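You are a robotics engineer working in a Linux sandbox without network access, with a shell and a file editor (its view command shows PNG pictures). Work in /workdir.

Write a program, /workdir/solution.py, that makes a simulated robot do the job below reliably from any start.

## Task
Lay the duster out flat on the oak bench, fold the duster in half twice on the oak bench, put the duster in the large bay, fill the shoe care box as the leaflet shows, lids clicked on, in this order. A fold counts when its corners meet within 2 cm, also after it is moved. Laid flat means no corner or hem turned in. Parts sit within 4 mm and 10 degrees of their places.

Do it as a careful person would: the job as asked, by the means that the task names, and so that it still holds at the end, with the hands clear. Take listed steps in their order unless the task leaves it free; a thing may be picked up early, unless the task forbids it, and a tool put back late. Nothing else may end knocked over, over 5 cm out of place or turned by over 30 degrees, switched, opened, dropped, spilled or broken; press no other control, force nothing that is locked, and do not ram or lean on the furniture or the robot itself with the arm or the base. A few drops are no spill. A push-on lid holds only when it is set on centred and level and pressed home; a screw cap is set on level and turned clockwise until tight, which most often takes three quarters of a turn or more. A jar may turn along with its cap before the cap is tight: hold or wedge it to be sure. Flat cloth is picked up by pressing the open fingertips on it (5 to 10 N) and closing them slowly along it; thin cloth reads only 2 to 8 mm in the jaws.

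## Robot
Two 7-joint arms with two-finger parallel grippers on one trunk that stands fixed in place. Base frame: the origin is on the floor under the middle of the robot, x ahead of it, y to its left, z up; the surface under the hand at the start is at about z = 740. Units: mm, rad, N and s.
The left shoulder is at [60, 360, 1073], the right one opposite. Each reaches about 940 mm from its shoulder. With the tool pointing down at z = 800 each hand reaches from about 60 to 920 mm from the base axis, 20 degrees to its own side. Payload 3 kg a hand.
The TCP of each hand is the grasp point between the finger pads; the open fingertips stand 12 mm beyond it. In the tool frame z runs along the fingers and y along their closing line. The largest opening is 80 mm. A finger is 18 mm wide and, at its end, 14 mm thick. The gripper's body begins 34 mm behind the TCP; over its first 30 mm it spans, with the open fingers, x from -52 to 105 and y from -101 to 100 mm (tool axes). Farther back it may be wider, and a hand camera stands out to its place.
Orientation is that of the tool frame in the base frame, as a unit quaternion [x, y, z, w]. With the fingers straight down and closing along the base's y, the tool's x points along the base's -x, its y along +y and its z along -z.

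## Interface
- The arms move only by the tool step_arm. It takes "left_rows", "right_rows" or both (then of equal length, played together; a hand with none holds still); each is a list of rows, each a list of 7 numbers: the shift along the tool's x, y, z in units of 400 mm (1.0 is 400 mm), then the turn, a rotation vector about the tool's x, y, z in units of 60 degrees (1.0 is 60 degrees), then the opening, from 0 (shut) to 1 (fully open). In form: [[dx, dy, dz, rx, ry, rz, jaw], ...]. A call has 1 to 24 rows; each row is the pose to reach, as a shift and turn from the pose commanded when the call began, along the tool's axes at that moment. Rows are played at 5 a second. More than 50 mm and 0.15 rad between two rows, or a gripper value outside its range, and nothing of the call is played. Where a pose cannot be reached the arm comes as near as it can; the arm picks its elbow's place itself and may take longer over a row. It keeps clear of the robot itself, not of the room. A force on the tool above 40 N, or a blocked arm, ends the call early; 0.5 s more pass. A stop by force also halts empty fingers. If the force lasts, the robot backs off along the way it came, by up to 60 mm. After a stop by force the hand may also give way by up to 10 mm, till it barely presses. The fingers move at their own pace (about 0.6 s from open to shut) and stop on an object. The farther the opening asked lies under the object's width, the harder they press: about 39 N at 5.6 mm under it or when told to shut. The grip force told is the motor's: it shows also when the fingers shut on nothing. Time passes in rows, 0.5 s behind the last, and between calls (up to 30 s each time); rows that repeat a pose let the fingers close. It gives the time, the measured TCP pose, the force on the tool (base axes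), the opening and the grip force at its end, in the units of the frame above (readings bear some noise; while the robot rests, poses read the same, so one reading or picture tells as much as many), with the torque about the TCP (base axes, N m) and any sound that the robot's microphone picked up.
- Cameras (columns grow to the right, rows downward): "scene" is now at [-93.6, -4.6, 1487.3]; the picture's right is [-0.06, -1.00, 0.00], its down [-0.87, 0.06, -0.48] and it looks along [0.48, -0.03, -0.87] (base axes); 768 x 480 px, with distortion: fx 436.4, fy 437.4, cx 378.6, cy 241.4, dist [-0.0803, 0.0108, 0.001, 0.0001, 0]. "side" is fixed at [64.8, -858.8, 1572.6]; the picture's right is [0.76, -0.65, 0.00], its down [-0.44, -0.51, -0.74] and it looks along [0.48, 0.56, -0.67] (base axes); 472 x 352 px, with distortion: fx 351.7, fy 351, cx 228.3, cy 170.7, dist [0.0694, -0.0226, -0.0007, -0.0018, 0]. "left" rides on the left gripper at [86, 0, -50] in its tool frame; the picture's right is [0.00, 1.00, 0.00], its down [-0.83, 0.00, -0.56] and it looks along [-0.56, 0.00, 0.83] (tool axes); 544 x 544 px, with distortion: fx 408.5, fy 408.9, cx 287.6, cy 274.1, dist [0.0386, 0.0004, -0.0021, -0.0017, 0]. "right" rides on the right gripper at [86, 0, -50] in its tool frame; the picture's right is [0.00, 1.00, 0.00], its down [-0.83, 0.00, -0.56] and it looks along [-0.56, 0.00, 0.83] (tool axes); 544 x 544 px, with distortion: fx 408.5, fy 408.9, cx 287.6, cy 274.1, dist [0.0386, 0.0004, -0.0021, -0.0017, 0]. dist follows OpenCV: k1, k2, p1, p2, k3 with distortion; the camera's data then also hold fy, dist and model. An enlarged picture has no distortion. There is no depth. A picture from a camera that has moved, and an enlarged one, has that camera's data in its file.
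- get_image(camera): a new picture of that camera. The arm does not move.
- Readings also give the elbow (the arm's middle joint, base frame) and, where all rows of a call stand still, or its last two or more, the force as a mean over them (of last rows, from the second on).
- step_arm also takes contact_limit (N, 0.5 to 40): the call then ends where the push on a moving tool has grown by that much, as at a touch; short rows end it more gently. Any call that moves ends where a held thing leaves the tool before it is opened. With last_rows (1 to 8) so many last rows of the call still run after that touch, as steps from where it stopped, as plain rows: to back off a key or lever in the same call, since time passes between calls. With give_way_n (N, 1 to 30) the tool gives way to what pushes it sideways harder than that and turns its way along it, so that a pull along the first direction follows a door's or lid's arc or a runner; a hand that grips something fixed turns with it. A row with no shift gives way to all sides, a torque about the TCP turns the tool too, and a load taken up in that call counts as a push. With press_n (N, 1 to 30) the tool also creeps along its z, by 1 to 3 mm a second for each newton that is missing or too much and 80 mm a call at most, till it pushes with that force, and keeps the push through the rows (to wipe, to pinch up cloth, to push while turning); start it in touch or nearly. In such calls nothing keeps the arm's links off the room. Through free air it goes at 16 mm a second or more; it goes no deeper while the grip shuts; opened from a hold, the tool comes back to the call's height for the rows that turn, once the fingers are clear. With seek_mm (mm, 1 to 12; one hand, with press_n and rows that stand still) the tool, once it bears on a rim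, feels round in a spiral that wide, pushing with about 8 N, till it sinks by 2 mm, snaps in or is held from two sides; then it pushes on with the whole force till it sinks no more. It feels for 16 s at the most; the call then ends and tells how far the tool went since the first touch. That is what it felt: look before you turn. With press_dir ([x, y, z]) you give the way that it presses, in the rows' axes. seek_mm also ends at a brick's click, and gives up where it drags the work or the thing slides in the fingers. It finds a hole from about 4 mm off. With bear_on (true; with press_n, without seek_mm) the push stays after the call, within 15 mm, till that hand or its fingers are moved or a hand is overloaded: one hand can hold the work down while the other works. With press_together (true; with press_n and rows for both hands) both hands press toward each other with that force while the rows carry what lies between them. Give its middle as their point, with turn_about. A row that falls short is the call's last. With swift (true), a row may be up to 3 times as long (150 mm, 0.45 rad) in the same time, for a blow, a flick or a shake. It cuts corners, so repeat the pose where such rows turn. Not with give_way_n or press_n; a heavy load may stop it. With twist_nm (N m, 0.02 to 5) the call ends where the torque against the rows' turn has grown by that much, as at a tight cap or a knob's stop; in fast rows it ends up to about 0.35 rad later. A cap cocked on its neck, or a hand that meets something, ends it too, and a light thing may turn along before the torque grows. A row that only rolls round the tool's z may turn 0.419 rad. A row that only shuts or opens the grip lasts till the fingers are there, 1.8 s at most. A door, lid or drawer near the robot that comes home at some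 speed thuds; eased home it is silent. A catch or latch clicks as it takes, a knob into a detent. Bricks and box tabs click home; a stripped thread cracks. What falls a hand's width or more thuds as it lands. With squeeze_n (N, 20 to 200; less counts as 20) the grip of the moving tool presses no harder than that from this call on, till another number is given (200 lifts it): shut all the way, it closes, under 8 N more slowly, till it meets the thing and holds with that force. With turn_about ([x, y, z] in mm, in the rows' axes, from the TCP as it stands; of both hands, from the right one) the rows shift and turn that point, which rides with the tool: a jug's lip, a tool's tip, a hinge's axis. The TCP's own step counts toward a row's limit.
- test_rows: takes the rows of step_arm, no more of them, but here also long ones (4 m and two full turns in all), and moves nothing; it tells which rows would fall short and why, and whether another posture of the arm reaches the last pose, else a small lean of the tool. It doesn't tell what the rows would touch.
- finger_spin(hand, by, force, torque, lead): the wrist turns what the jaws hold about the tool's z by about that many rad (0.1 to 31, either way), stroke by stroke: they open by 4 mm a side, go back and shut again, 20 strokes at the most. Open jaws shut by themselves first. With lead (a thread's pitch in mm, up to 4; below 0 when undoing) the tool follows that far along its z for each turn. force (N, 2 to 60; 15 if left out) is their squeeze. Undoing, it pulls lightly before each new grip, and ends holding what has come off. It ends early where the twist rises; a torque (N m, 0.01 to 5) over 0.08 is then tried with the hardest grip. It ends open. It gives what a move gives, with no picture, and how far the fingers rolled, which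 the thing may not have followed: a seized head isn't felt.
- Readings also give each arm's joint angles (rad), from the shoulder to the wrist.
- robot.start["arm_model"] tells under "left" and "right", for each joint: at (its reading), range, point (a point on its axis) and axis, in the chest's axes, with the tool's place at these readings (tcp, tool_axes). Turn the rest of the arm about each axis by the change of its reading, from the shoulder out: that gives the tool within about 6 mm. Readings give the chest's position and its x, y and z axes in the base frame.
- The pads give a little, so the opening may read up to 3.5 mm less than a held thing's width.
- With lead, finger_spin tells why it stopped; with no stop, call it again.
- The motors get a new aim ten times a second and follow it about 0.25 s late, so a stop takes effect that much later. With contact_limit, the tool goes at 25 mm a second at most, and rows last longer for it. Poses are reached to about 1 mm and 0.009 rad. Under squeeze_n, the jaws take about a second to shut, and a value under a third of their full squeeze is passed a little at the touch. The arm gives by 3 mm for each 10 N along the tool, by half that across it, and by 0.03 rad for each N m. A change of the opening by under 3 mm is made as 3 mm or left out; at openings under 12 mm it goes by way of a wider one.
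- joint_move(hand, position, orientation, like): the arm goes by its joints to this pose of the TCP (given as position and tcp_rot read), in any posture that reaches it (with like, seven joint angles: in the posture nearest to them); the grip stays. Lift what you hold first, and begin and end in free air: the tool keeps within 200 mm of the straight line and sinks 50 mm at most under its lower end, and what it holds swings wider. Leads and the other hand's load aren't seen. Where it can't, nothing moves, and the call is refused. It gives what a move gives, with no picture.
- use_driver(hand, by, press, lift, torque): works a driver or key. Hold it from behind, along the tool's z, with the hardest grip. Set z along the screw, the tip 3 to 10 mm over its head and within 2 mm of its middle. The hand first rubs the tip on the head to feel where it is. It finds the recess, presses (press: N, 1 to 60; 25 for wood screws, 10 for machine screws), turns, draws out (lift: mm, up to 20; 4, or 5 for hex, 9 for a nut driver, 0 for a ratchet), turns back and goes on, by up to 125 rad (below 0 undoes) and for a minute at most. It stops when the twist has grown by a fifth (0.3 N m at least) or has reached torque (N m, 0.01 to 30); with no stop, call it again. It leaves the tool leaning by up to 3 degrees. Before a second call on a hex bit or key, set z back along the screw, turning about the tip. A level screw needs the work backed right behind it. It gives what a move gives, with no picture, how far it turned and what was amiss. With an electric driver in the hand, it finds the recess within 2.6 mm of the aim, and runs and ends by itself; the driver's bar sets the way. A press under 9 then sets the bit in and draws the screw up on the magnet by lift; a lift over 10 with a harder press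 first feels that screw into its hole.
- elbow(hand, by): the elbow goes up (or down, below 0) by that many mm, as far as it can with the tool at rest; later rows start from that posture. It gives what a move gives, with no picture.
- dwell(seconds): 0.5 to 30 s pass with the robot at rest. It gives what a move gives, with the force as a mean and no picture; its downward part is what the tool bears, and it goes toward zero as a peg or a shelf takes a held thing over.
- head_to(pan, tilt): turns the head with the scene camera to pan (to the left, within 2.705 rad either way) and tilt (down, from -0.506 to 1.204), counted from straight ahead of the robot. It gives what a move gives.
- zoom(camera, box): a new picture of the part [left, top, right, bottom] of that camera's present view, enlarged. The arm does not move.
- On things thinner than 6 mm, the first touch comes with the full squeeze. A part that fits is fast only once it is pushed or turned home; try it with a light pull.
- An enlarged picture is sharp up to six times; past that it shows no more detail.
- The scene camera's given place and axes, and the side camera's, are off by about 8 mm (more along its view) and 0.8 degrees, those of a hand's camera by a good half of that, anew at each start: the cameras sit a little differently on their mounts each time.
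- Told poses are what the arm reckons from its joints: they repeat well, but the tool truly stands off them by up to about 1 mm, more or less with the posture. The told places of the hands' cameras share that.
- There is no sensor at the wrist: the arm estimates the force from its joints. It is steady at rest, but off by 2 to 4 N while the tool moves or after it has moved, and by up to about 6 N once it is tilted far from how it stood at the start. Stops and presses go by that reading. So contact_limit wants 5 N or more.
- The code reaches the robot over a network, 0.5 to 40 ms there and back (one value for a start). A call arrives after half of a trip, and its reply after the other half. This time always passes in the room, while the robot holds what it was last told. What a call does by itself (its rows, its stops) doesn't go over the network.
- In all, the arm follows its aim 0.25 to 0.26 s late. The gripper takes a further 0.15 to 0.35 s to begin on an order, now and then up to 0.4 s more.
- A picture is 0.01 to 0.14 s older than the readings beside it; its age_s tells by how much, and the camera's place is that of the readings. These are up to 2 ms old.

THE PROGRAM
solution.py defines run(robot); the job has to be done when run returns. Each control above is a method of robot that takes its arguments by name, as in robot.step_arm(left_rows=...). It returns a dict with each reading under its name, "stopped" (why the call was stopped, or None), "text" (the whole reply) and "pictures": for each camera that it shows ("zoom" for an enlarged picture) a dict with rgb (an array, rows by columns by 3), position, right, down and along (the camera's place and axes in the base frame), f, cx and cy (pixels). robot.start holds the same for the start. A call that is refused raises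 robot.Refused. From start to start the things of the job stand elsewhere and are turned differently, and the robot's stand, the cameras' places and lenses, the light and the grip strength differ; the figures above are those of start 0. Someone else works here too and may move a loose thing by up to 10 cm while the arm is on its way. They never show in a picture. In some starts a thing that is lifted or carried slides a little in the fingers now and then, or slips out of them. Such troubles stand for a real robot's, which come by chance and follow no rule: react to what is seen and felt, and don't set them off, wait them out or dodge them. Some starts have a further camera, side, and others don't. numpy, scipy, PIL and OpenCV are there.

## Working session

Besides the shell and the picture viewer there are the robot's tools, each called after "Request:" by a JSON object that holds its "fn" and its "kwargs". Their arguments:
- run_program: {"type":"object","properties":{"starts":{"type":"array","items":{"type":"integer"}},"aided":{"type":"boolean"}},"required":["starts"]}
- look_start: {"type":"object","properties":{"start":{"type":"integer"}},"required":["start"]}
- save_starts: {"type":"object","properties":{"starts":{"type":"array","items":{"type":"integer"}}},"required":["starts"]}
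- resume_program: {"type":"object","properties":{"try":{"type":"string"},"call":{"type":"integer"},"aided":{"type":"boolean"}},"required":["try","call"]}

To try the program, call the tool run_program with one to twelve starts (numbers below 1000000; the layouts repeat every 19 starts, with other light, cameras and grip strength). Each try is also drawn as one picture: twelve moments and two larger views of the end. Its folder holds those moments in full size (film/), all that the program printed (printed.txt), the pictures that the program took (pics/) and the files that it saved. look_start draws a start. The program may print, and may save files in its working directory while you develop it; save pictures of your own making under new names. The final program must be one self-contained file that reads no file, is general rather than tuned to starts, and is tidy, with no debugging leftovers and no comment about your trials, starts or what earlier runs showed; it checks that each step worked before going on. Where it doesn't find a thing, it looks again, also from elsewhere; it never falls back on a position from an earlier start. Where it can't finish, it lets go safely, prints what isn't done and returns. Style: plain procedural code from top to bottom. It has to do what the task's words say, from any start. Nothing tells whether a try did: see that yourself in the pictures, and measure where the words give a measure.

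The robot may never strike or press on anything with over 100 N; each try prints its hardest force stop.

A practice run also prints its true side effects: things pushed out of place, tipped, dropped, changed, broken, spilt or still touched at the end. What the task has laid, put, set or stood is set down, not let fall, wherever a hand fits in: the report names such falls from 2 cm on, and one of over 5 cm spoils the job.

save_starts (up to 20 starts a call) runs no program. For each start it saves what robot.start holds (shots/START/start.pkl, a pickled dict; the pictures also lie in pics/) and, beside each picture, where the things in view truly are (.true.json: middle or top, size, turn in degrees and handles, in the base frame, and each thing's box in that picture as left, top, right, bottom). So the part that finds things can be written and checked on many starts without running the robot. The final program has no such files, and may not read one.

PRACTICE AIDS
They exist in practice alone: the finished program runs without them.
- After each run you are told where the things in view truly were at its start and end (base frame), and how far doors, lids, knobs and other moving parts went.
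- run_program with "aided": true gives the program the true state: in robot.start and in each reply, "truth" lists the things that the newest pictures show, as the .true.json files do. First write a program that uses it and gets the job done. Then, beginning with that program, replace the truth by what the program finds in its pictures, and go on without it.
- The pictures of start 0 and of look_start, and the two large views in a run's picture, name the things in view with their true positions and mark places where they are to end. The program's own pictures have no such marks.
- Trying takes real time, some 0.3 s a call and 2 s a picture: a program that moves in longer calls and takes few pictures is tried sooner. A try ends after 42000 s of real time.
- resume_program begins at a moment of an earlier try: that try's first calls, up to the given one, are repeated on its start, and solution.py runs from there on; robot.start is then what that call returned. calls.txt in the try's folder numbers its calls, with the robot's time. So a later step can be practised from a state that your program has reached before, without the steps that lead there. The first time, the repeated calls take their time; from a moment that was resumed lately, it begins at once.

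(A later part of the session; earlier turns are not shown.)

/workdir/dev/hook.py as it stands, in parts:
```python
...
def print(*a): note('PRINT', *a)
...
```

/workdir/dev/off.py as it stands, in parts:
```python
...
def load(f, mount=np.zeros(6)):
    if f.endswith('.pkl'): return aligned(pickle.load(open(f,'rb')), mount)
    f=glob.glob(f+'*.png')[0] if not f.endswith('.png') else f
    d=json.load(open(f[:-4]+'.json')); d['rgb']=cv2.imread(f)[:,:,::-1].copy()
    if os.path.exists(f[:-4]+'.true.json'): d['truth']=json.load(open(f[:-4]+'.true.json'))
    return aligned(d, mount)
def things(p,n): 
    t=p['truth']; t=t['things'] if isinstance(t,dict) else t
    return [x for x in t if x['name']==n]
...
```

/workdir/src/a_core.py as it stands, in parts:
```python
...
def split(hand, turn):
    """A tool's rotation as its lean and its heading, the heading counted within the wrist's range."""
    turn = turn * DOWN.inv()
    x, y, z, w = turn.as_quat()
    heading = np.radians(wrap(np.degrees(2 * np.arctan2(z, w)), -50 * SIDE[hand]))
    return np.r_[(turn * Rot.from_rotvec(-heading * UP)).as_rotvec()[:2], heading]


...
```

```bash
cd /workdir && for s in 551 552 553 554 555 556 557 558 560 562 563 566; do echo == $s; grep -E " F open|guess|FOLD1|pinched \[\[left.*right|corner (left|right)" runs/083_start$s/log.txt | cut -d' ' -f2- | cut -c1-150 | head -12; done | grep -v "^corner" | head -120; ls -la --time-style=full-iso runs/083_start551/log.txt runs/083_start551/film.png; grep -h "END real" runs/083_*/log.txt | tr '\n' ' '
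```

```text
== 551
pinched [[left,[301.8,150.8,754.7],2.7],[right,[299.1,-115.6,759.2],1.9]]
guess {'left': array([7.40059624, 1.46722392, 0.        ]), 'right': array([-1.10327375,  4.46827348,  0.        ])}
F open left top [0,5,7] bottom [33,6,1]
F open right top [18,-7,29] bottom [26,-8,1]
FOLD1 L[-7,2,12] R[0,-1,2][741,741] [[147,295,155,296],6,-2]
FOLD1 L[1,6,13] R[-1,-1,2][741,741] [[294,148,301,149],7,0]
pinched [[left,[426.9,69.6,800.4],4.2],[right,[427.0,-34.8,764.0],5.3]]
== 552
pinched [[left,[408.3,48.2,754.1],2.3],[right,[402.0,-215.0,756.2],1.9]]
guess {'left': array([4.28481179, 0.19719668, 0.        ]), 'right': array([-2.43245002,  3.0606761 ,  0.        ])}
F open left top [0,7,8] bottom [41,-7,2]
F open right top [24,10,29] bottom [22,-9,1]
FOLD1 L[-5,4,13] R[5,10,0][741,741] [[148,291,148,296],17,-4]
FOLD1 L[3,6,14] R[10,-6,0][741,741] [[297,145,304,150],10,0]
FOLD1 L[3,7,13] R[11,-5,0][741,741] [[292,147,307,149],11,-1]
pinched [[left,[529.1,-27.2,810.4],5.0],[right,[528.1,-129.6,765.2],5.1]]
== 553
pinched [[left,[398.7,168.6,754.1],2.3],[right,[399.4,-94.5,753.5],1.9]]
guess {'left': array([1.99984208, 1.27184295, 0.        ]), 'right': array([1.2294222 , 6.95778551, 0.        ])}
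F open left top [-1,12,7] bottom [38,11,1]
F open right top [17,-13,13] bottom [24,-10,1]
FOLD1 L[-13,1,13] R[-7,-4,5][741,741] [[148,294,147,294],4,-1]
FOLD1 L[0,13,13] R[-4,8,5][741,741] [[296,146,299,149],9,0]
pinched [[left,[525.1,85.6,800.1],3.8],[right,[526.5,-17.7,763.8],6.1]]
== 554
pinched [[left,[400.5,131.6,754.1],2.3],[right,[401.0,-133.6,754.7],1.9]]
guess {'left': array([2.99968882, 1.01289194, 0.        ]), 'right': array([-3.31407512,  4.97279715,  0.        ])}
F open left top [-1,10,8] bottom [33,7,1]
F open right top [18,-4,31] bottom [28,-8,1]
FOLD1 L[-7,3,13] R[0,-1,1][741,741] [[147,292,154,298],7,1]
FOLD1 L[3,7,13] R[-1,-1,1][741,741] [[293,145,300,151],9,1]
pinched [[left,[530.9,51.9,810.0],4.2],[right,[532.3,-51.5,764.6],4.6]]
== 555
pinched [[left,[351.9,150.5,753.9],2.3],[right,[349.9,-111.1,753.8],2.0]]
guess {'left': array([ 1.09455103, -2.41571558,  0.        ]), 'right': array([-8.38502553,  3.31835445,  0.        ])}
F open left top [-1,12,8] bottom [34,8,1]
F open right top [25,-3,36] bottom [35,-16,1]
FOLD1 L[-8,6,12] R[10,7,0][741,741] [[134,298,159,296],8,1]
FOLD1 L[6,7,12] R[8,-10,0][741,741] [[298,149,300,147],9,-1]
pinched [[left,[484.3,82.1,799.2],4.0],[right,[481.9,-18.5,767.8],4.3]]
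== 556
pinched [[left,[348.2,172.5,753.8],2.6],[right,[343.6,-89.7,755.4],1.9]]
guess {'left': array([ 1.43315998, -1.02944799,  0.        ]), 'right': array([1.92312786, 2.28653981, 0.        ])}
F open left top [-1,11,9] bottom [33,7,1]
F open right top [16,-12,25] bottom [26,-12,1]
FOLD1 L[-8,5,13] R[0,0,2][741,741] [[150,294,153,294],6,0]
FOLD1 L[5,8,13] R[1,0,2][741,741] [[297,145,300,150],7,1]
pinched [[left,[480.0,90.7,810.3],4.2],[right,[481.3,-12.4,761.8],4.8]]
== 557
pinched [[left,[299.6,166.1,754.6],2.4],[right,[297.7,-96.5,754.0],2.0]]
guess {'left': array([3.44909097, 0.44298137, 0.        ]), 'right': array([-0.44776063,  4.21249427,  0.        ])}
F open left top [0,9,7] bottom [35,10,2]
F open right top [18,-13,14] bottom [23,-10,1]
FOLD1 L[-5,-1,12] R[-5,-3,4][741,741] [[145,293,151,296],14,-2]
FOLD1 L[-1,5,12] R[-3,5,4][741,741] [[291,146,303,149],8,0]
pinched [[left,[427.4,85.4,799.3],3.7],[right,[429.0,-17.7,768.0],4.8]]
== 558
pinched [[left,[312.0,162.3,754.8],2.5],[right,[305.8,-99.1,757.7],2.8]]
guess {'left': array([-4.06796108,  2.25174095,  0.        ]), 'right': array([0.31994861, 6.73707262, 0.        ])}
F open left top [1,6,7] bottom [34,2,1]
F open right top [16,-16,22] bottom [25,-14,1]
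FOLD1 L[-7,2,16] R[1,-2,1][741,741] [[149,290,149,297],10,-2]
FOLD1 L[0,6,16] R[-2,-1,1][741,741] [[293,146,296,149],7,1]
pinched [[left,[428.3,65.3,809.9],5.0],[right,[430.9,-36.0,766.9],4.7]]
== 560
pinched [[left,[346.5,173.3,754.2],2.4],[right,[342.1,-90.9,755.1],2.0]]
guess {'left': array([-0.42338298, -0.7052527 ,  0.        ]), 'right': array([4.21360654, 4.04777079, 0.        ])}
F open left top [1,11,8] bottom [34,9,1]
F open right top [18,-7,31] bottom [28,-8,1]
FOLD1 L[-7,3,13] R[2,-4,1][741,741] [[144,293,158,299],15,0]
FOLD1 L[4,8,13] R[-5,-1,1][741,741] [[293,144,302,151],10,0]
pinched [[left,[476.4,90.6,800.0],4.8],[right,[477.0,-13.0,764.0],6.2]]
== 562
pinched [[left,[298.5,86.9,753.9],2.3],[right,[296.3,-177.3,754.9],2.0]]
guess {'left': array([ 2.45826609, -1.31474163,  0.        ]), 'right': array([0.21715326, 3.98239734, 0.        ])}
F open left top [0,13,9] bottom [35,7,1]
F open right top [20,-6,29] bottom [27,-10,1]
FOLD1 L[-10,6,12] R[2,0,1][741,741] [[148,295,150,298],5,-1]
FOLD1 L[5,9,13] R[0,-2,1][741,741] [[295,144,302,151],8,0]
pinched [[left,[430.5,4.6,809.8],3.9],[right,[430.6,-97.5,764.4],5.1]]
== 563
pinched [[left,[301.5,18.4,753.7],2.4],[right,[297.0,-241.5,755.4],1.9]]
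guess {'left': array([ 5.12189197, -5.71470795,  0.        ]), 'right': array([-6.93612252,  1.31400219,  0.        ])}
F open left top [0,12,7] bottom [40,6,1]
F open right top [15,-13,13] bottom [13,-19,1]
FOLD1 L[-14,4,13] R[2,5,0][741,741] [[147,297,146,293],6,-5]
FOLD1 L[3,14,13] R[4,-2,1][741,741] [[295,146,301,150],8,0]
FOLD1 L[4,15,13] R[4,-2,1][741,741] [[293,147,304,149],8,-1]
pinched [[left,[429.0,-25.8,800.4],4.3],[right,[427.8,-129.2,764.1],6.5]]
== 566
pinched [[left,[431.5,171.7,753.7],2.6],[right,[430.4,-91.2,753.9],1.9]]
guess {'left': array([ 0.35447289, -2.99971686,  0.        ]), 'right': array([-8.15240354,  0.49193553,  0.        ])}
F open left top [0,14,7] bottom [32,9,1]
F open right top [18,-3,33] bottom [26,-9,1]
FOLD1 L[-8,5,13] R[4,0,0][741,741] [[134,292,159,296],6,0]
FOLD1 L[5,8,13] R[1,-4,0][741,741] [[295,145,300,150],10,-1]
pinched [[left,[560.6,97.7,809.9],3.8],[right,[558.9,-5.3,763.1],4.5]]
-rw-r--r-- 1 agent agent 1768397 1970-01-01 00:00:00.000000000 +0000 runs/083_start551/film.png
-rw-r--r-- 1 agent agent   20598 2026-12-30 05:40:42.019314913 +0000 runs/083_start551/log.txt
582|843 END real 5162.2 491|710 END real 4393.9 465|669 END real 4446.2 474|677 END real 4428.8 463|671 END real 4421.1 170|246 END real 2671.1 468|660 END real 4289.2 512|732 END real 4791.1 469|661 END real 4322.3 456|672 END real 4268.9 472|690 END real 4565.9 462|680 END real 4544.4 
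```

```bash
cd /workdir && grep -c LOST runs/083_*/log.txt | tr '\n' ' '; grep -h "LOST\|left the tool" runs/083_*/log.txt | cut -c1-120; ls runs/083_start551/my_49* runs/083_start551/my_50* | tr '\n' ' '; python3 - <<'EOF'
exec(open('/workdir/dev/off.py').read())
a=load('runs/083_start551/my_496p.pkl'); b=load('runs/083_start551/my_499q.pkl')
ims=[cv2.resize(p['rgb'][:,:,::-1],(int(p['rgb'].shape[1]*600/p['rgb'].shape[0]),600)) for p in (a,b)]
cv2.imwrite('tmp/m.png',np.hstack(ims)); print([t for t in things(b,'polish dauber')])
EOF
```

```text
runs/083_start551/log.txt:2 runs/083_start552/log.txt:1 runs/083_start553/log.txt:0 runs/083_start554/log.txt:0 runs/083_start555/log.txt:0 runs/083_start556/log.txt:0 runs/083_start557/log.txt:0 runs/083_start558/log.txt:3 runs/083_start560/log.txt:0 runs/083_start562/log.txt:0 runs/083_start563/log.txt:0 runs/083_start566/log.txt:0 443|637   TEXT stopped in row 4 (right hand): the held thing left the tool; the commanded pose is now the measured one
443|637 LOST [brush,brown] [550.1,-26.8,823.3] 0.00
490|703   TEXT stopped in row 14 (right hand): the held thing left the tool; the commanded pose is now the measured one
490|703 LOST [dauber,cream] [590.1,-346.4,876.0] 0.00
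249|370   TEXT stopped in row 6 (left hand): the held thing left the tool; the commanded pose is now the measured one
249|370 LOST [tin,cream] [576.2,93.1,806.7] 0.00
101|154   TEXT stopped in row 1 (left hand): the held thing left the tool; the commanded pose is now the measured one
105|164   TEXT stopped in row 3 (right hand): the held thing left the tool; the commanded pose is now the measured one
107|159   TEXT stopped in row 3 (right hand): the held thing left the tool; the commanded pose is now the measured one
107|159   TEXT stopped in row 3 (right hand): the held thing left the tool; the commanded pose is now the measured one
212|325   TEXT stopped in row 8 (right hand): the held thing left the tool; the commanded pose is now the measured one
212|325 LOST [tin,brown] [541.3,-159.8,805.9] 13.0
227|341   TEXT stopped in row 4 (right hand): the held thing left the tool; the commanded pose is now the measured one
227|341 LOST [tin,brown] [542.2,-159.4,806.9] 12.7
338|487   TEXT stopped in row 6 (right hand): the held thing left the tool; the commanded pose is now the measured one
338|487 LOST [lid,brown] [543.9,-93.3,804.2] 0.60
runs/083_start551/my_496p.pkl runs/083_start551/my_499q.pkl runs/083_start551/my_504p.pkl runs/083_start551/my_507q.pkl [{'name': 'polish dauber', 'centre': [692.0, 326.0, 790.0], 'size': [27.0, 27.0, 90.0], 'yaw': -94.0, 'tilt': 0, 'foot_top_z': [745.0, 835.0]}, {'name': 'polish dauber', 'centre': [572.0, -340.0, 772.0], 'size': [27.0, 27.0, 90.0], 'yaw': 148.0, 'tilt': 101, 'foot_top_z': [746.0, 798.0]}]
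```

View /workdir/tmp/m.png

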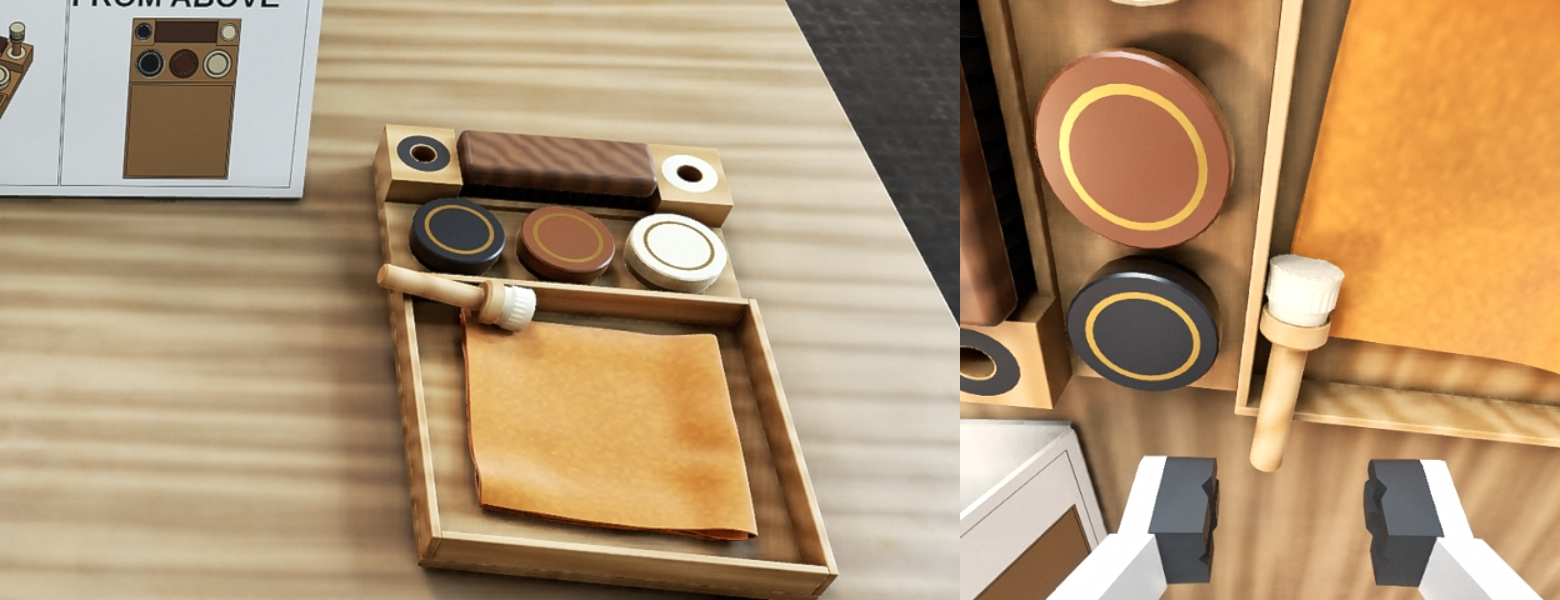

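```bash
cd /workdir && python3 - <<'EOF'
import re,glob,json,numpy as np
for r in ('052','068','071','083'):
  for d in sorted(glob.glob('runs/%s_start*'%r)):
    L=open(d+'/log.txt').read().split('\n'); box=None; ev=[]; row=None; t0=0; tot=0
    for l in L:
        m=re.search(r' found (\[.*?\])',l)
        if m: box=json.loads(m.group(1))
        m=re.search(r'stopped in row (\d+) \((\w+) hand\): the held',l)
        if m: row=m.group(2)[0]+m.group(1)
        m=re.search(r'(\d+)\|(\d+) LOST (\[.*?\]) (\[.*?\])',l)
        if m:
            p=np.array(json.loads(m.group(4))); a=np.radians(box[3]); q=p[:2]-box[:2]
            b=(q[0]*np.cos(a)+q[1]*np.sin(a), -q[0]*np.sin(a)+q[1]*np.cos(a))
            ev.append('%s t%s %s box(%d,%d)'%(m.group(3),m.group(2),row,*b))
    if ev: print(d[5:], ' | '.join(ev), [l.split('PRINT')[1][:30] for l in L if 'PRINT' in l][:1])
EOF
sed -n '/SPREAD 49/,$p' runs/083_start556/log.txt | cut -c1-220 | head -40
```

```text
052_start191 [lid,brown] t416 r9 box(9,165) [' All done.']
052_start195 [tin,black] t227 l10 box(-143,336) | [tin,brown] t285 r10 box(-40,111) | [tin,brown] t301 r5 box(-31,91) | [tin,cream] t357 r4 box(-123,279) [' All done.']
052_start196 [lid,black] t367 r9 box(-106,160) [' Stopped: the right hand does ']
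052_start201 [lid,cream] t484 l14 box(-220,252) [' Stopped: the right hand does ']
068_start479 [tin,cream] t304 l7 box(-107,501) | [brush,brown] t544 r7 box(-8,240) [' All done.']
068_start480 [lid,brown] t417 l10 box(-57,344) [' Stopped: the brown lid does n']
068_start482 [tin,black] t246 r7 box(-61,187) | [lid,brown] t453 r10 box(-45,116) [' All done.']
071_start532 [brush,brown] t558 r5 box(-26,351) [' All done.']
071_start533 [tin,black] t269 r4 box(43,336) [' All done.']
071_start535 [tin,cream] t352 r8 box(-72,187) [' All done.']
071_start536 [tin,brown] t288 l9 box(-96,524) [' Stopped: the brown lid does n']
071_start537 [tin,black] t260 r6 box(-34,248) | [tin,brown] t297 l9 box(-123,547) | [tin,brown] t330 r6 box(-37,233) [' All done.']
071_start538 [tin,cream] t363 r4 box(-153,201) | [tin,cream] t399 r14 box(-188,335) [' Stopped: the brown brush does']
071_start539 [brush,brown] t528 l4 box(-160,554) [' All done.']
083_start551 [brush,brown] t637 r4 box(-44,384) | [dauber,cream] t703 r14 box(31,71) [' Stopped: the cream dauber doe']
083_start552 [tin,cream] t370 l6 box(51,581) [' All done.']
083_start558 [tin,brown] t325 r8 box(-66,173) | [tin,brown] t341 r4 box(-66,174) | [lid,brown] t487 r6 box(-94,234) [' All done.']
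125|189 SPREAD 49/49[[-42,25,0],[2,4,3],[2,4,1]] z741 [[155,148,158,146],3,204]
128|195 slide from 755.1 8.2 -120.4
132|205 untwisted right [-0.01,-0.27,-0.03,2.3,-0.01,1.1,-0.04]
135|205 SPREAD 49/49[[-42,24,0],[1,3,3],[2,3,1]] z741 [[147,148,146,146],5,84]
137|209 spine [0.09,0.80,0.00] -1.6
139|212 on crest 759.2 -0.20
141|215 pinched [[right,[561.0,-134.1,758.5],3.7]]
143|216 crest [T[37,93,1],3[57,137,1],2[53,139,2],B[53,138,4]]
145|217 place 64 score 0.05 moved [-4.7,-3.8,0.00,-1.8] true-est [66.0,10.8]
146|217 box moved [603.6,-312.0,740.0,-6.9]
147|223 drawn 3.7 [-0.16,-65.2,20.9]
150|227 box? [60.7,-0.80,0.00,1.1] 0.72
151|227 bay SPREAD 32/26[[-13,22,-11],[2,3,9],[2,4,6]] z758 [-65.7,-95.4] [16.3,55.1]
153|230 bay SPREAD 32/26[[-13,22,-11],[2,3,9],[2,4,6]] z758 [-63.4,-95.1] [16.2,55.3]
156|233 bay SPREAD 32/26[[-13,22,-11],[2,3,9],[2,4,6]] z758 [-128.7,-96.9] [14.8,74.9]
164|240 PRINT Stopped: the duster is not in sight
170|246 PRINT Not done: putting it in the bay, the black tin, the brown tin, the cream tin, the black lid, the brown lid, the cream lid, the brown brush, the cream dauber, the black dauber
170|246 END real 2671.1
```

```bash
cd /workdir && cat > tmp/g5.py <<'EOF'
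import re,glob,json,sys,pickle,numpy as np
for r in sys.argv[1:]:
  for i,d in enumerate(sorted(glob.glob('runs/%s_start*'%r))):
    t=open(d+'/log.txt').read()
    m=re.search(r'(\d+)\|\d+ M true-est (\S+)',t)
    if not m: continue
    call=int(m.group(1)); fs=[f for f in sorted(glob.glob(d+'/my_*s.pkl')) if int(f[-8:-5])<=call]
    p=pickle.load(open(fs[-1],'rb')); c=np.array([x for x in p['truth'] if x['name']=='duster'][0]['own_corners'],float)
    t=t[m.end():]
    h=re.search(r'pinched \[\[left,(\[.*?\]),([\d.]+)\],\[right,(\[.*?\]),([\d.]+)',t); l,rr=np.array(json.loads(h.group(1))),np.array(json.loads(h.group(3)))
    ac=(l-rr)[:2]; ac/=np.linalg.norm(ac); al=np.array([ac[1],-ac[0]]); q=np.c_[(c[:,:2]-rr[:2])@al,(c[:,:2]-rr[:2])@ac]
    s=re.search(r'@landed SPREAD (\d+)/\d+(\[\[.*?\]\])',t); s2=re.search(r'\d SPREAD (\d+)/\d+(\[\[.*?\]\]) z\d+ (.*)',t)
    sp=np.array(json.loads(s.group(2)))[:,:2] if s else None
    print(d[5:8],d[-3:],i%2,'est%5s'%m.group(2),'c1 %3d c0 %3d c3 %4d c2 %4d'%tuple(q[[1,0,3,2],0]),'top %+.1f bot %+.1f'%((q[1,0]+q[2,0])/2,(q[0,0]+q[3,0])/2),'y',q[[1,0,3,2],1].round().astype(int),h.group(2),h.group(4),'| T-3 %3d B-2 %3d 2-3 %3d'%(sp[0,0],sp[1,0]-sp[2,0],sp[2,0]),sp[:,1],s2 and s2.group(3))
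EOF
python3 tmp/g5.py 071 083
```

```text
071 532 0 est 10.9 c1 144 c0 145 c3 -142 c2 -141 top +1.3 bot +1.6 y [-13 -21 -20 -16] 4.0 5.3 | T-3 -18 B-2   3 2-3  -7 [-7 -5 -8] [[151,153,162,147],8,205]
071 533 1 est  2.5 c1 148 c0 143 c3 -139 c2 -140 top +3.9 bot +2.0 y [ -9 -20 -19 -22] 4.4 5.1 | T-3  -2 B-2  -1 2-3  10 [-1  4  8] [[161,148,154,136],8,202]
071 534 0 est  2.3 c1 148 c0 145 c3 -142 c2 -142 top +3.5 bot +2.0 y [-15 -24 -21 -25] 4.0 4.8 | T-3  -7 B-2  -1 2-3   4 [-1  2  6] [[157,151,158,145],3,202]
071 535 1 est  2.6 c1 150 c0 144 c3 -146 c2 -141 top +4.3 bot -1.4 y [ -6 -23 -16 -16] 3.7 4.7 | T-3 -13 B-2 -13 2-3   1 [-1 -6  0] [[158,153,161,145],8,189]
071 536 0 est 0.59 c1 147 c0 142 c3 -144 c2 -146 top +0.5 bot -1.0 y [-13 -23 -15 -19] 4.1 4.3 | T-3 -13 B-2 -11 2-3   0 [-5 -5 12] [[152,147,169,146],8,189]
071 537 1 est  2.3 c1 148 c0 143 c3 -143 c2 -142 top +3.2 bot +0.1 y [-15 -20 -18 -19] 3.8 3.6 | T-3 -10 B-2 -11 2-3  21 [ 0 13 20] [[153,163,178,146],16,197]
071 538 0 est-0.23 c1 141 c0 143 c3 -145 c2 -141 top +0.4 bot -0.6 y [-21 -23 -11 -26] 4.8 4.1 | T-3 -12 B-2 -16 2-3   7 [-4 -8 12] [[154,146,165,147],7,191]
071 539 1 est 0.71 c1 148 c0 146 c3 -141 c2 -142 top +2.7 bot +2.3 y [ -9 -19 -25 -26] 4.0 6.4 | T-3  -3 B-2  -1 2-3   5 [ 2 -1  2] [[152,145,155,148],11,200]
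071 541 0 est  9.2 c1 146 c0 140 c3 -143 c2 -141 top +2.8 bot -1.5 y [ -8 -18 -18 -18] 3.6 3.8 | T-3  -6 B-2 -14 2-3   9 [ 5 -5  2] [[154,150,172,145],8,192]
071 543 1 est-0.19 c1 147 c0 142 c3 -145 c2 -144 top +1.4 bot -1.6 y [-11 -22 -17 -22] 4.0 3.2 | T-3 -14 B-2 -12 2-3   3 [-8 -7  7] [[152,147,166,147],5,181]
071 544 0 est  2.7 c1 149 c0 141 c3 -139 c2 -138 top +5.3 bot +0.8 y [ -6 -22 -24 -26] 3.9 5.9 | T-3  -3 B-2  -8 2-3  -2 [ 10 -15  -5] [[156,164,156,131],15,212]
071 547 1 est  2.4 c1 150 c0 145 c3 -143 c2 -141 top +4.7 bot +1.3 y [ -5 -21 -17 -16] 4.4 5.4 | T-3   1 B-2 -16 2-3  28 [ 7 17 30] [[156,171,179,143],20,189]
083 551 0 est  2.4 c1 146 c0 145 c3 -141 c2 -142 top +2.5 bot +2.5 y [-12 -18 -20 -21] 4.2 5.3 | T-3  -8 B-2  -1 2-3   2 [1 0 2] [[153,147,156,146],4,198]
083 552 1 est  1.2 c1 143 c0 140 c3 -143 c2 -132 top +5.1 bot -1.9 y [-13 -20 -20 -25] 5.0 5.1 | T-3  -8 B-2 -14 2-3   2 [ 3 -5  4] [[152,165,156,128],15,212]
083 553 0 est  1.8 c1 145 c0 145 c3 -141 c2 -145 top -0.1 bot +1.7 y [-10 -23 -17  -9] 3.8 6.1 | T-3 -12 B-2   0 2-3   0 [ 3 -1 -1] [[160,149,158,145],6,199]
083 554 1 est  1.5 c1 146 c0 143 c3 -143 c2 -144 top +1.0 bot -0.1 y [-13 -20 -17 -18] 4.2 4.6 | T-3 -15 B-2   3 2-3  -4 [ 3 -2 -3] [[166,149,155,141],15,194]
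083 555 0 est -1.5 c1 146 c0 140 c3 -148 c2 -140 top +3.1 bot -4.0 y [-15 -22 -15 -25] 4.0 4.3 | T-3  -3 B-2 -12 2-3   9 [  1 -10   3] [[165,162,157,142],12,197]
083 556 1 est  1.6 c1 147 c0 142 c3 -143 c2 -142 top +2.5 bot -0.6 y [-15 -23 -19 -19] 4.2 4.8 | T-3 -35 B-2   2 2-3   3 [34  2  3] [[155,148,158,146],3,204]
083 557 0 est  1.2 c1 143 c0 144 c3 -143 c2 -146 top -1.2 bot +0.7 y [-14 -19 -16 -11] 3.7 4.8 | T-3 -18 B-2  -9 2-3   1 [-7 -4  3] [[155,153,160,142],9,197]
083 558 1 est  1.1 c1 142 c0 142 c3 -145 c2 -147 top -2.3 bot -1.4 y [-17 -23 -16 -17] 5.0 4.7 | T-3 -14 B-2   0 2-3   2 [-1  5  8] [[158,158,151,141],6,198]
083 560 0 est  2.8 c1 148 c0 144 c3 -140 c2 -145 top +1.9 bot +2.4 y [-14 -22 -20 -21] 4.8 6.2 | T-3  -8 B-2  -2 2-3   3 [-2  0  4] [[152,144,156,148],10,198]
083 562 1 est 0.22 c1 146 c0 141 c3 -143 c2 -143 top +1.4 bot -1.1 y [-14 -23 -19 -21] 3.9 5.1 | T-3 -16 B-2   1 2-3   0 [3 0 2] [[153,149,156,141],6,197]
083 563 0 est 0.93 c1 147 c0 143 c3 -143 c2 -139 top +3.9 bot -0.1 y [ -7 -22 -17 -19] 4.3 6.5 | T-3 -13 B-2 -15 2-3  -2 [13 -9  3] [[166,158,159,123],15,206]
083 566 1 est 0.19 c1 148 c0 143 c3 -143 c2 -142 top +2.9 bot -0.1 y [-12 -20 -17 -21] 3.8 4.5 | T-3 -17 B-2   1 2-3  -5 [ 0 -4 -3] [[155,147,160,146],5,197]
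```

```bash
cd /workdir && ls runs/083_start552/my_* | xargs -n1 basename | tr '\n' ' ' | cut -c1-700; echo; sed -n '/ M true/,/bay SPREAD/p' runs/083_start552/log.txt | cut -c1-200; cat dev/pics.py | head -30
```

```text
my_028s.pkl my_031l.pkl my_037s.pkl my_040r.pkl my_057s.pkl my_059l.pkl my_060r.pkl my_066l.pkl my_067r.pkl my_070l.pkl my_071r.pkl my_086s.pkl my_095s.pkl my_104s.pkl my_113r.pkl my_120r.pkl my_122r.pkl my_135s.pkl my_145s.pkl my_147r.pkl my_154r.pkl my_160r.pkl my_166r.pkl my_171r.pkl my_178s.pkl my_203a.pkl my_235a.pkl my_255p.pkl my_280a.pkl my_313a.pkl my_345a.pkl my_379a.pkl my_412a.pkl my_444a.pkl my_475a.pkl my_484e.pkl my_485s.pkl 

104|160 M true-est 1.2
107|167 pressing [[755.4,7.8],[756.1,7.4]]
117|184 pinched [[left,[529.1,-27.2,810.4],5.0],[right,[528.1,-129.6,765.2],5.1]]
120|189 hang [T[-29,18,63],3[-14,-6,52],2[3,-4,55],B[-2,-13,68]]
120|189 [5.0,4.8]
122|194 @landed SPREAD 17/17[[-8,3,-2],[-12,-5,-2],[2,4,2]] z743
125|202 regrip 6.5
128|209 untwisted left [-0.09,-0.27,0.04,2.3,0.01,1.1,-0.05]
132|219 untwisted right [-0.04,-0.28,0.00,2.3,-0.00,1.1,-0.03]
135|219 SPREAD 18/17[[-9,1,-2],[-12,-9,-2],[1,2,2]] z743 [[152,165,156,128],15,212]
138|225 slide from 756.3 7.2 -113.2
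142|234 untwisted right [-0.01,-0.27,-0.03,2.3,-0.01,1.1,-0.04]
145|234 SPREAD 18/17[[-8,0,-3],[-12,-9,-3],[1,2,2]] z744 [[142,160,157,148],10,102]
147|236 spine [0.57,-2.7,0.00] -357.9
149|238 on crest 758.3 0.10
151|242 pinched [[right,[532.7,-337.0,758.5],0.00]]
154|245 spine [0.15,-0.70,0.00] -358.0
157|248 pinched [[right,[534.9,-346.2,760.4],0.00]]
160|251 spine [-0.01,0.04,0.00] -358.2
163|255 pinched [[right,[533.9,-342.6,758.5],0.00]]
166|258 spine [0.00,-0.01,0.00] -357.7
169|262 pinched [[right,[532.9,-340.1,755.5],2.0]]
171|262 crest [T[92,115,1],3[94,123,3],2[92,125,5],B[100,95,3]]
173|264 place 55 score 0.35 moved [1.4,-1.0,0.00,1.1] true-est [-2.7,1.2]
174|267 drawn 2.0 [0.67,-66.0,20.8]
178|271 bay SPREAD 42/41[[1,3,-4],[-35,-14,-4],[1,5,3]] z753 [-80.7,-81.7] [80.9,90.4]
# usage: pics.py px cols run_start:name,name ...   (names like 045l; a bare letter or * pattern is globbed)
exec(open('/workdir/dev/off.py').read())
W, cols = int(sys.argv[1]), int(sys.argv[2]); ims = []
for arg in sys.argv[3:]:
    d, names = arg.split(':'); run, k = d.split('_'); fs = sorted(glob.glob(f'runs/{run}_start{k}/my_*.pkl'))
    sel = []
    for n in names.split(','):
        if '~' in n: a, b = n.split('~'); sel += fs[int(a or 0):int(b) if b else None]
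        else: sel.append(fs[int(n)] if int(n) < len(fs) else None)
    for f in sel:
        if f is None: ims.append(np.zeros((W, W, 3), np.uint8)); continue
        p = load(f); t = things(p, 'duster') if p.get('truth') else []; im = p['rgb'][:, :, ::-1].copy()
        if im.shape[0] != im.shape[1]:
            if t:
                uv = project(p, np.array(t[0]['own_corners'] + t[0]['corners'])); (x0, y0), (x1, y1) = uv.min(0), uv.max(0)
                s = int(max(x1 - x0, y1 - y0) + 60); im = cv2.getRectSubPix(im, (s, s), (float(x0 + x1) / 2, float(y0 + y1) / 2))
            else: im = im[:, 144:624]
        im = cv2.resize(im, (W, W), interpolation=cv2.INTER_AREA if im.shape[0] > W else cv2.INTER_CUBIC)
        cv2.putText(im, f'{k}:{fs.index(f)}:{f[-8:-4]}', (3, 14), 0, 0.5, (255, 255, 0), 1, cv2.LINE_AA); ims.append(im)
mont('tmp/m.png', ims, cols, W)
```

```bash
cd /workdir && for s in 551 552 553 555 556 560 563 566; do echo $s $(grep -E "OPEN 0.9|corner (left|right)" runs/083_start$s/log.txt | cut -d' ' -f2- | sed 's/corner //; s/true-est//' | tr '\n' '|' | cut -c1-330); done; python3 dev/pics.py 300 6 083_552:7~12,13 083_555:7~12,13 083_563:7~12,13 083_551:7~12,13
```

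```text
551 OPEN 0.98 [[579,159,741],[291,163,741],[285,-131,746],[577,-124,741]] [[300,297,289,297],6,0]|left [289.4,166.1,742.0] [c1[2,-3,-1]]|right [284.7,-131.3,742.0] [c2[0,0,4]]|left [566.6,167.8,742.0] [c0[-2,-3,-1]]|right [562.8,-126.2,742.0] [c3[0,3,-1]]|
552 OPEN 0.98 [[690,49,741],[397,60,741],[390,-233,749],[678,-233,741]] [[299,296,290,295],9,-1]|left [396.4,63.8,742.0] [c1[1,-4,-1]]|right [388.9,-230.4,742.0] [c2[1,-3,7]]|left [673.3,59.5,742.0] [c0[0,-6,-1]]|right [666.6,-233.4,742.0] [c3[-1,2,-1]]|
553 OPEN 0.99 [[681,184,741],[390,182,741],[387,-112,747],[678,-101,741]] [[296,296,292,295],5,1]|left [386.0,183.5,742.0] [c1[4,-1,-1]]|right [386.3,-109.5,742.0] [c2[1,-3,5]]|left [662.1,190.3,742.0] [c0[4,0,-1]]|right [665.6,-99.8,742.0] [c3[0,3,-1]]|
555 left [339.0,166.3,742.0] [c1[1,-1,-1]]|right [337.3,-125.6,742.0] [c2[2,-2,4]]|left [617.0,171.4,742.0] [c0[-1,0,-1]]|right [607.7,-117.5,742.0] [c3[-1,0,-1]]|
556 OPEN 0.99 [[629,180,741],[339,185,741],[332,-109,748],[624,-104,741]] [[297,296,293,296],7,0]|left [336.1,188.2,742.0] [c1[3,-3,-1]]|right [329.5,-106.5,742.0] [c2[3,-2,6]]|left [612.1,186.4,742.0] [c0[1,-3,-1]]|right [610.3,-106.3,742.0] [c3[-2,1,-1]]|
560 OPEN 0.99 [[628,180,741],[337,184,741],[330,-110,747],[623,-104,741]] [[295,297,294,296],5,-1]|left [333.6,189.1,742.0] [c1[3,-5,-1]]|right [329.1,-107.5,742.0] [c2[1,-2,5]]|left [610.4,186.0,742.0] [c0[1,-4,-1]]|right [608.4,-105.8,742.0] [c3[-3,1,-1]]|
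563 left [289.5,34.4,742.0] [c1[3,-2,-1]]|right [285.5,-255.7,742.0] [c2[4,-4,5]]|left [570.0,31.6,742.0] [c0[3,-2,-1]]|right [558.1,-254.8,742.0] [c3[-2,-2,-1]]|
566 OPEN 0.98 [[709,189,741],[421,186,741],[420,-108,747],[710,-95,741]] [[297,295,292,295],6,1]|left [419.0,187.3,742.0] [c1[2,-1,-1]]|right [418.2,-106.6,742.0] [c2[2,-1,5]]|left [692.3,192.5,742.0] [c0[0,-3,-1]]|right [689.2,-99.1,742.0] [c3[-1,1,-1]]|
```

View /workdir/tmp/m.png

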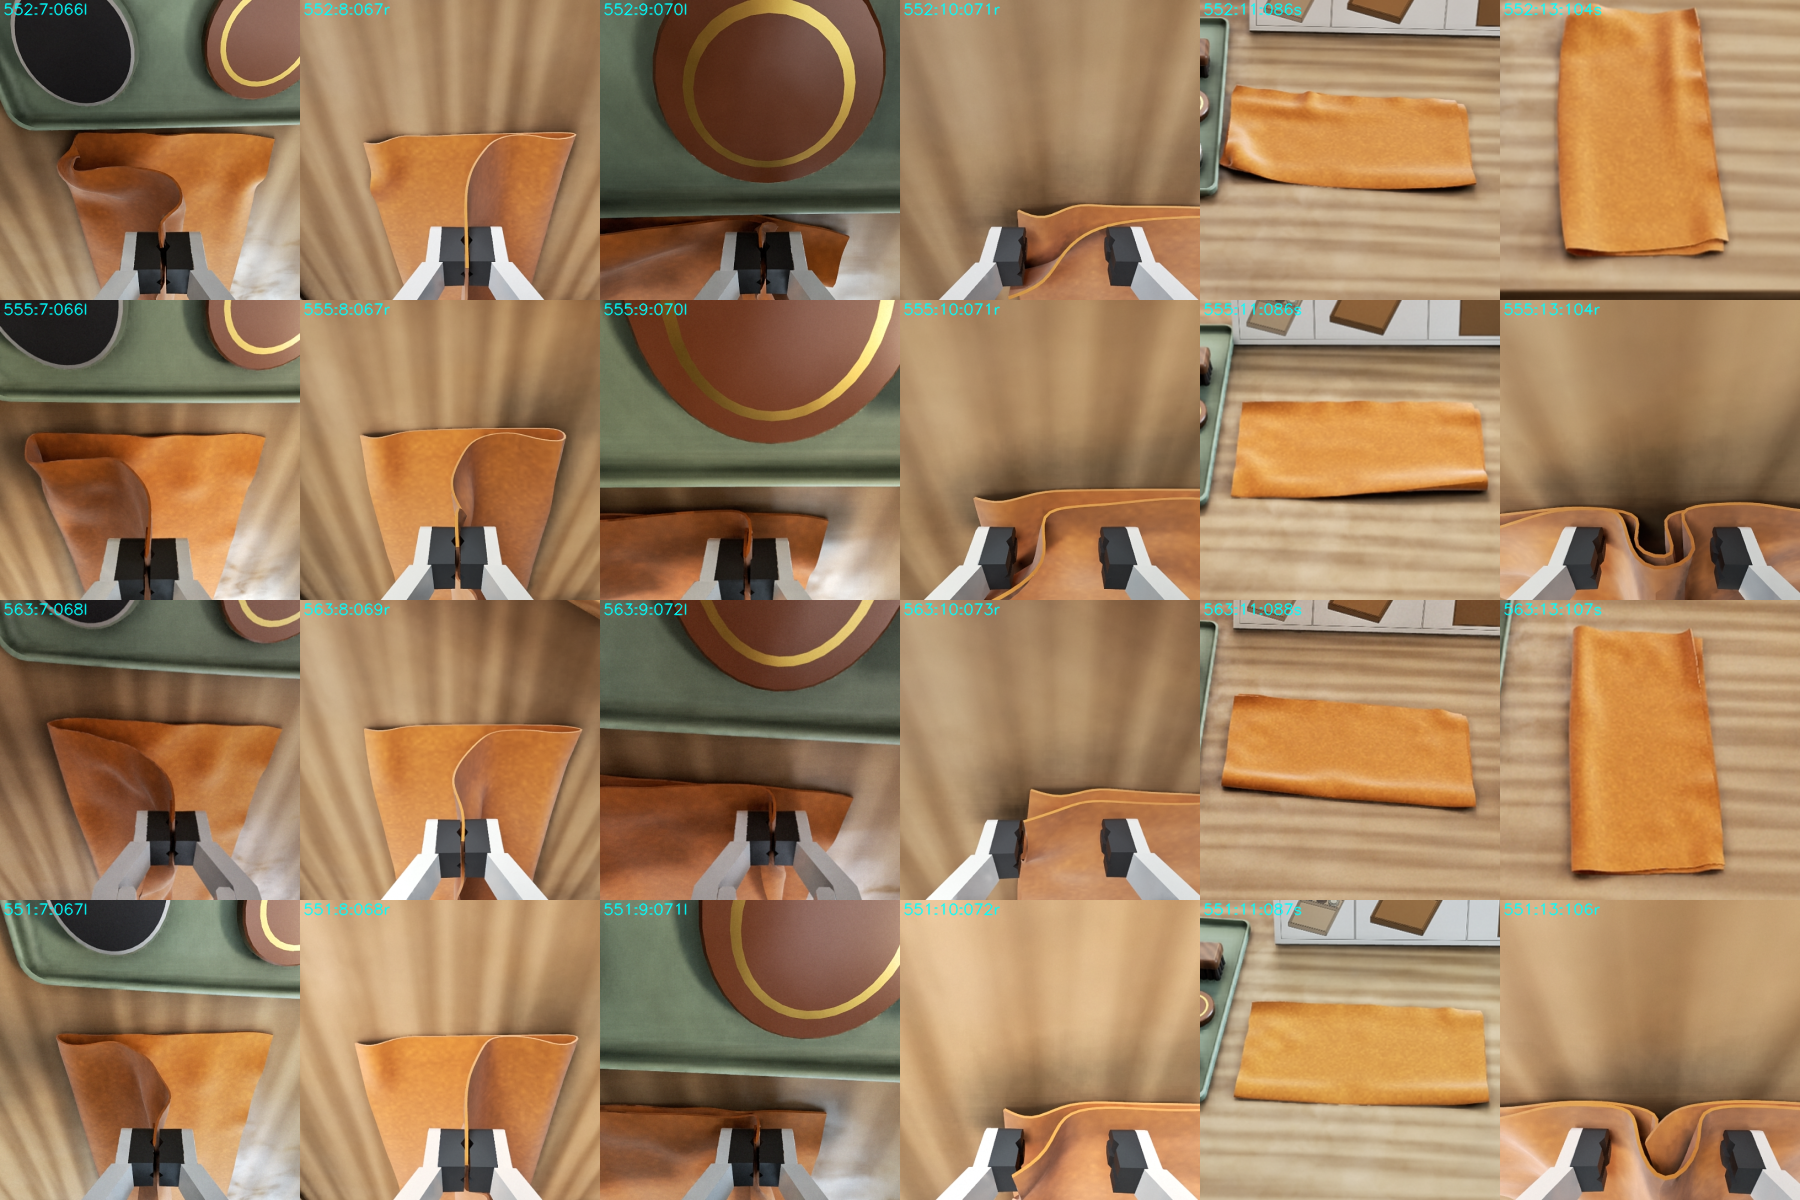

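```bash
cd /workdir && sed -n 1,97p src/d_outline.py
```

```text
# ---------------------------------------------------------------- seeing the duster

DUSTER = 294.0  # the length of its hems


def orange(pic, points):
    """Above zero where a point has the duster's colour: pinker than oak in its sheen, deeper in its folds."""
    bright, red, yellow = np.moveaxis(tones_at(pic, points), -1, 0)
    sheen = red - 0.2 * yellow + 0.25 * bright - 0.045
    deep = (red + 0.4 * yellow + 0.38 * np.maximum(bright, -1.0) - 0.25) / 3
    overexposed = np.where(bright + red + pic['oak'][:2].sum() > 5.53, (yellow - 0.1) / 2, -1)
    return np.where(in_view(pic, points), np.clip(np.max([sheen, deep, overexposed], axis=0), -0.06, 0.3), -0.06)


def behind_box(pic, points):
    rim_high = points + (pic['at'] - points) * (BENCH + 36 - points[..., 2:]) / (pic['at'][2] - points[..., 2:])
    return np.any([(np.abs(from_box(p))[..., :2] < [163, 108]).all(-1) for p in (points, rim_high)], axis=0)


def cloth_mask(pic, points, strict, glare):
    """Where the duster shows. Strictly, a sharp edge has to part it from wood that is tinted by its light.

    Up to 'glare' mm from what is surely cloth, an overexposed patch may be cloth too.
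    """
    score = orange(pic, points)
    mask = ndimage.gaussian_filter(np.minimum(score, 0.06), 0.8) > 0
    if not strict or mask.sum() < 2500:
        return mask
    score, colours = ndimage.gaussian_filter(score, 1.0), cv2.GaussianBlur(tones_at(pic, points), (0, 0), 0.7)
    sure = ndimage.binary_erosion(score > 0.35 * np.percentile(score[mask], 70), iterations=2)
    wood = score < -0.01
    if glare:
        white = ndimage.binary_dilation(colours[..., :2].sum(-1) + pic['oak'][:2].sum() > 5.5, iterations=3)
        wood &= ~white | (ndimage.distance_transform_edt(~sure) >= glare)
    seeds = np.where(sure, 2, ndimage.binary_erosion(wood, border_value=1)).astype(np.int32)
    return cv2.watershed(np.clip(colours * [50, 260, 120] + [128, 60, 80], 0, 255).astype(np.uint8), seeds) == 2


def outline(pic, centre, reach, z=2.0, strict=False, glare=0, beside_box=True):
    """The duster's outline as it shows on a level plane: a point for each mm, anticlockwise; else None."""
    points = plane(centre[0] - reach, centre[0] + reach, centre[1] - reach, centre[1] + reach, BENCH + z, 1)
    disc = cv2.getStructuringElement(cv2.MORPH_ELLIPSE, (7, 7))
    mask = cloth_mask(pic, points, strict, glare)
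    mask[[0, -1]] = mask[:, [0, -1]] = False
    if beside_box:
        mask &= ~behind_box(pic, points)
    mask = ndimage.binary_fill_holes(cv2.morphologyEx(mask.astype(np.uint8), cv2.MORPH_CLOSE, disc)).astype(np.uint8)
    core = largest_patch(cv2.morphologyEx(mask, cv2.MORPH_OPEN, disc, iterations=3)).astype(np.uint8)
    if core.sum() < 2500:
        return None
    mask &= cv2.dilate(core, disc, iterations=5)
    rim = max(cv2.findContours(mask, cv2.RETR_EXTERNAL, cv2.CHAIN_APPROX_NONE)[0], key=len)[:, 0]
    rim = ndimage.gaussian_filter1d(points[rim[:, 1], rim[:, 0]], 1.0, axis=0, mode='wrap')
    along = np.r_[0, np.cumsum(np.linalg.norm(np.diff(rim, axis=0), axis=1))]
    return np.stack([np.interp(np.arange(along[-1]), along, v) for v in rim.T], 1)


def line_through(points):
    """A point and the direction of the straight line that most of the points follow, in their order."""
    dx, dy, x, y = cv2.fitLine(points[:, :2].astype(np.float32), cv2.DIST_L1, 0, 0.01, 0.001)[:, 0]
    way = np.array([dx, dy, 0.0])
    return np.array([x, y, points[0, 2]], float), way * np.sign(way @ (points[-1] - points[0]))


def crossing(a, b):
    (p, u), (q, v) = a, b
    return p + u * np.cross(q - p, v)[2] / np.cross(u, v)[2]


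def hem(rim, p, way, begin, end, within=20):
    """The line that an outline follows near a stretch of the line from p along a bearing; else None."""
    along, across = (rim - p) @ unit(way), (rim - p) @ unit(way + 90)
    aligned_with = np.abs((np.roll(rim, -3, 0) - np.roll(rim, 3, 0)) @ unit(way)) > 4.5
    near = np.flatnonzero((along > begin) & (along < end) & (np.abs(across) < within) & aligned_with)
    return line_through(rim[near[np.argsort(along[near])]]) if len(near) > 0.45 * (end - begin) else None


def corner_seen(hand, p, ways, begin=10, end=70):
    """Where two hems cross in a hand's picture that should leave p along these bearings; else None."""
    pic = picture(hand)
    note_keep(hand[0], pic)
    rim = outline(pic, p, 130, strict=True)
    if rim is None:
        return None
    rim = rim[in_view(pic, rim, 6)]
    close = rim[np.linalg.norm((rim - p)[:, :2], axis=1) < 60]
    if not len(close):
        return None
    p = close[(close @ (unit(ways[0]) + unit(ways[1]))).argmin()]
    lines = [hem(rim, p, way, begin, end, 24) for way in ways]
    if any(line is None for line in lines):
        return None
    p = crossing(*((line[0], unit(way)) for line, way in zip(lines, ways)))
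    note_corner(hand, p)
    return p if in_view(pic, p, 14) else None
```

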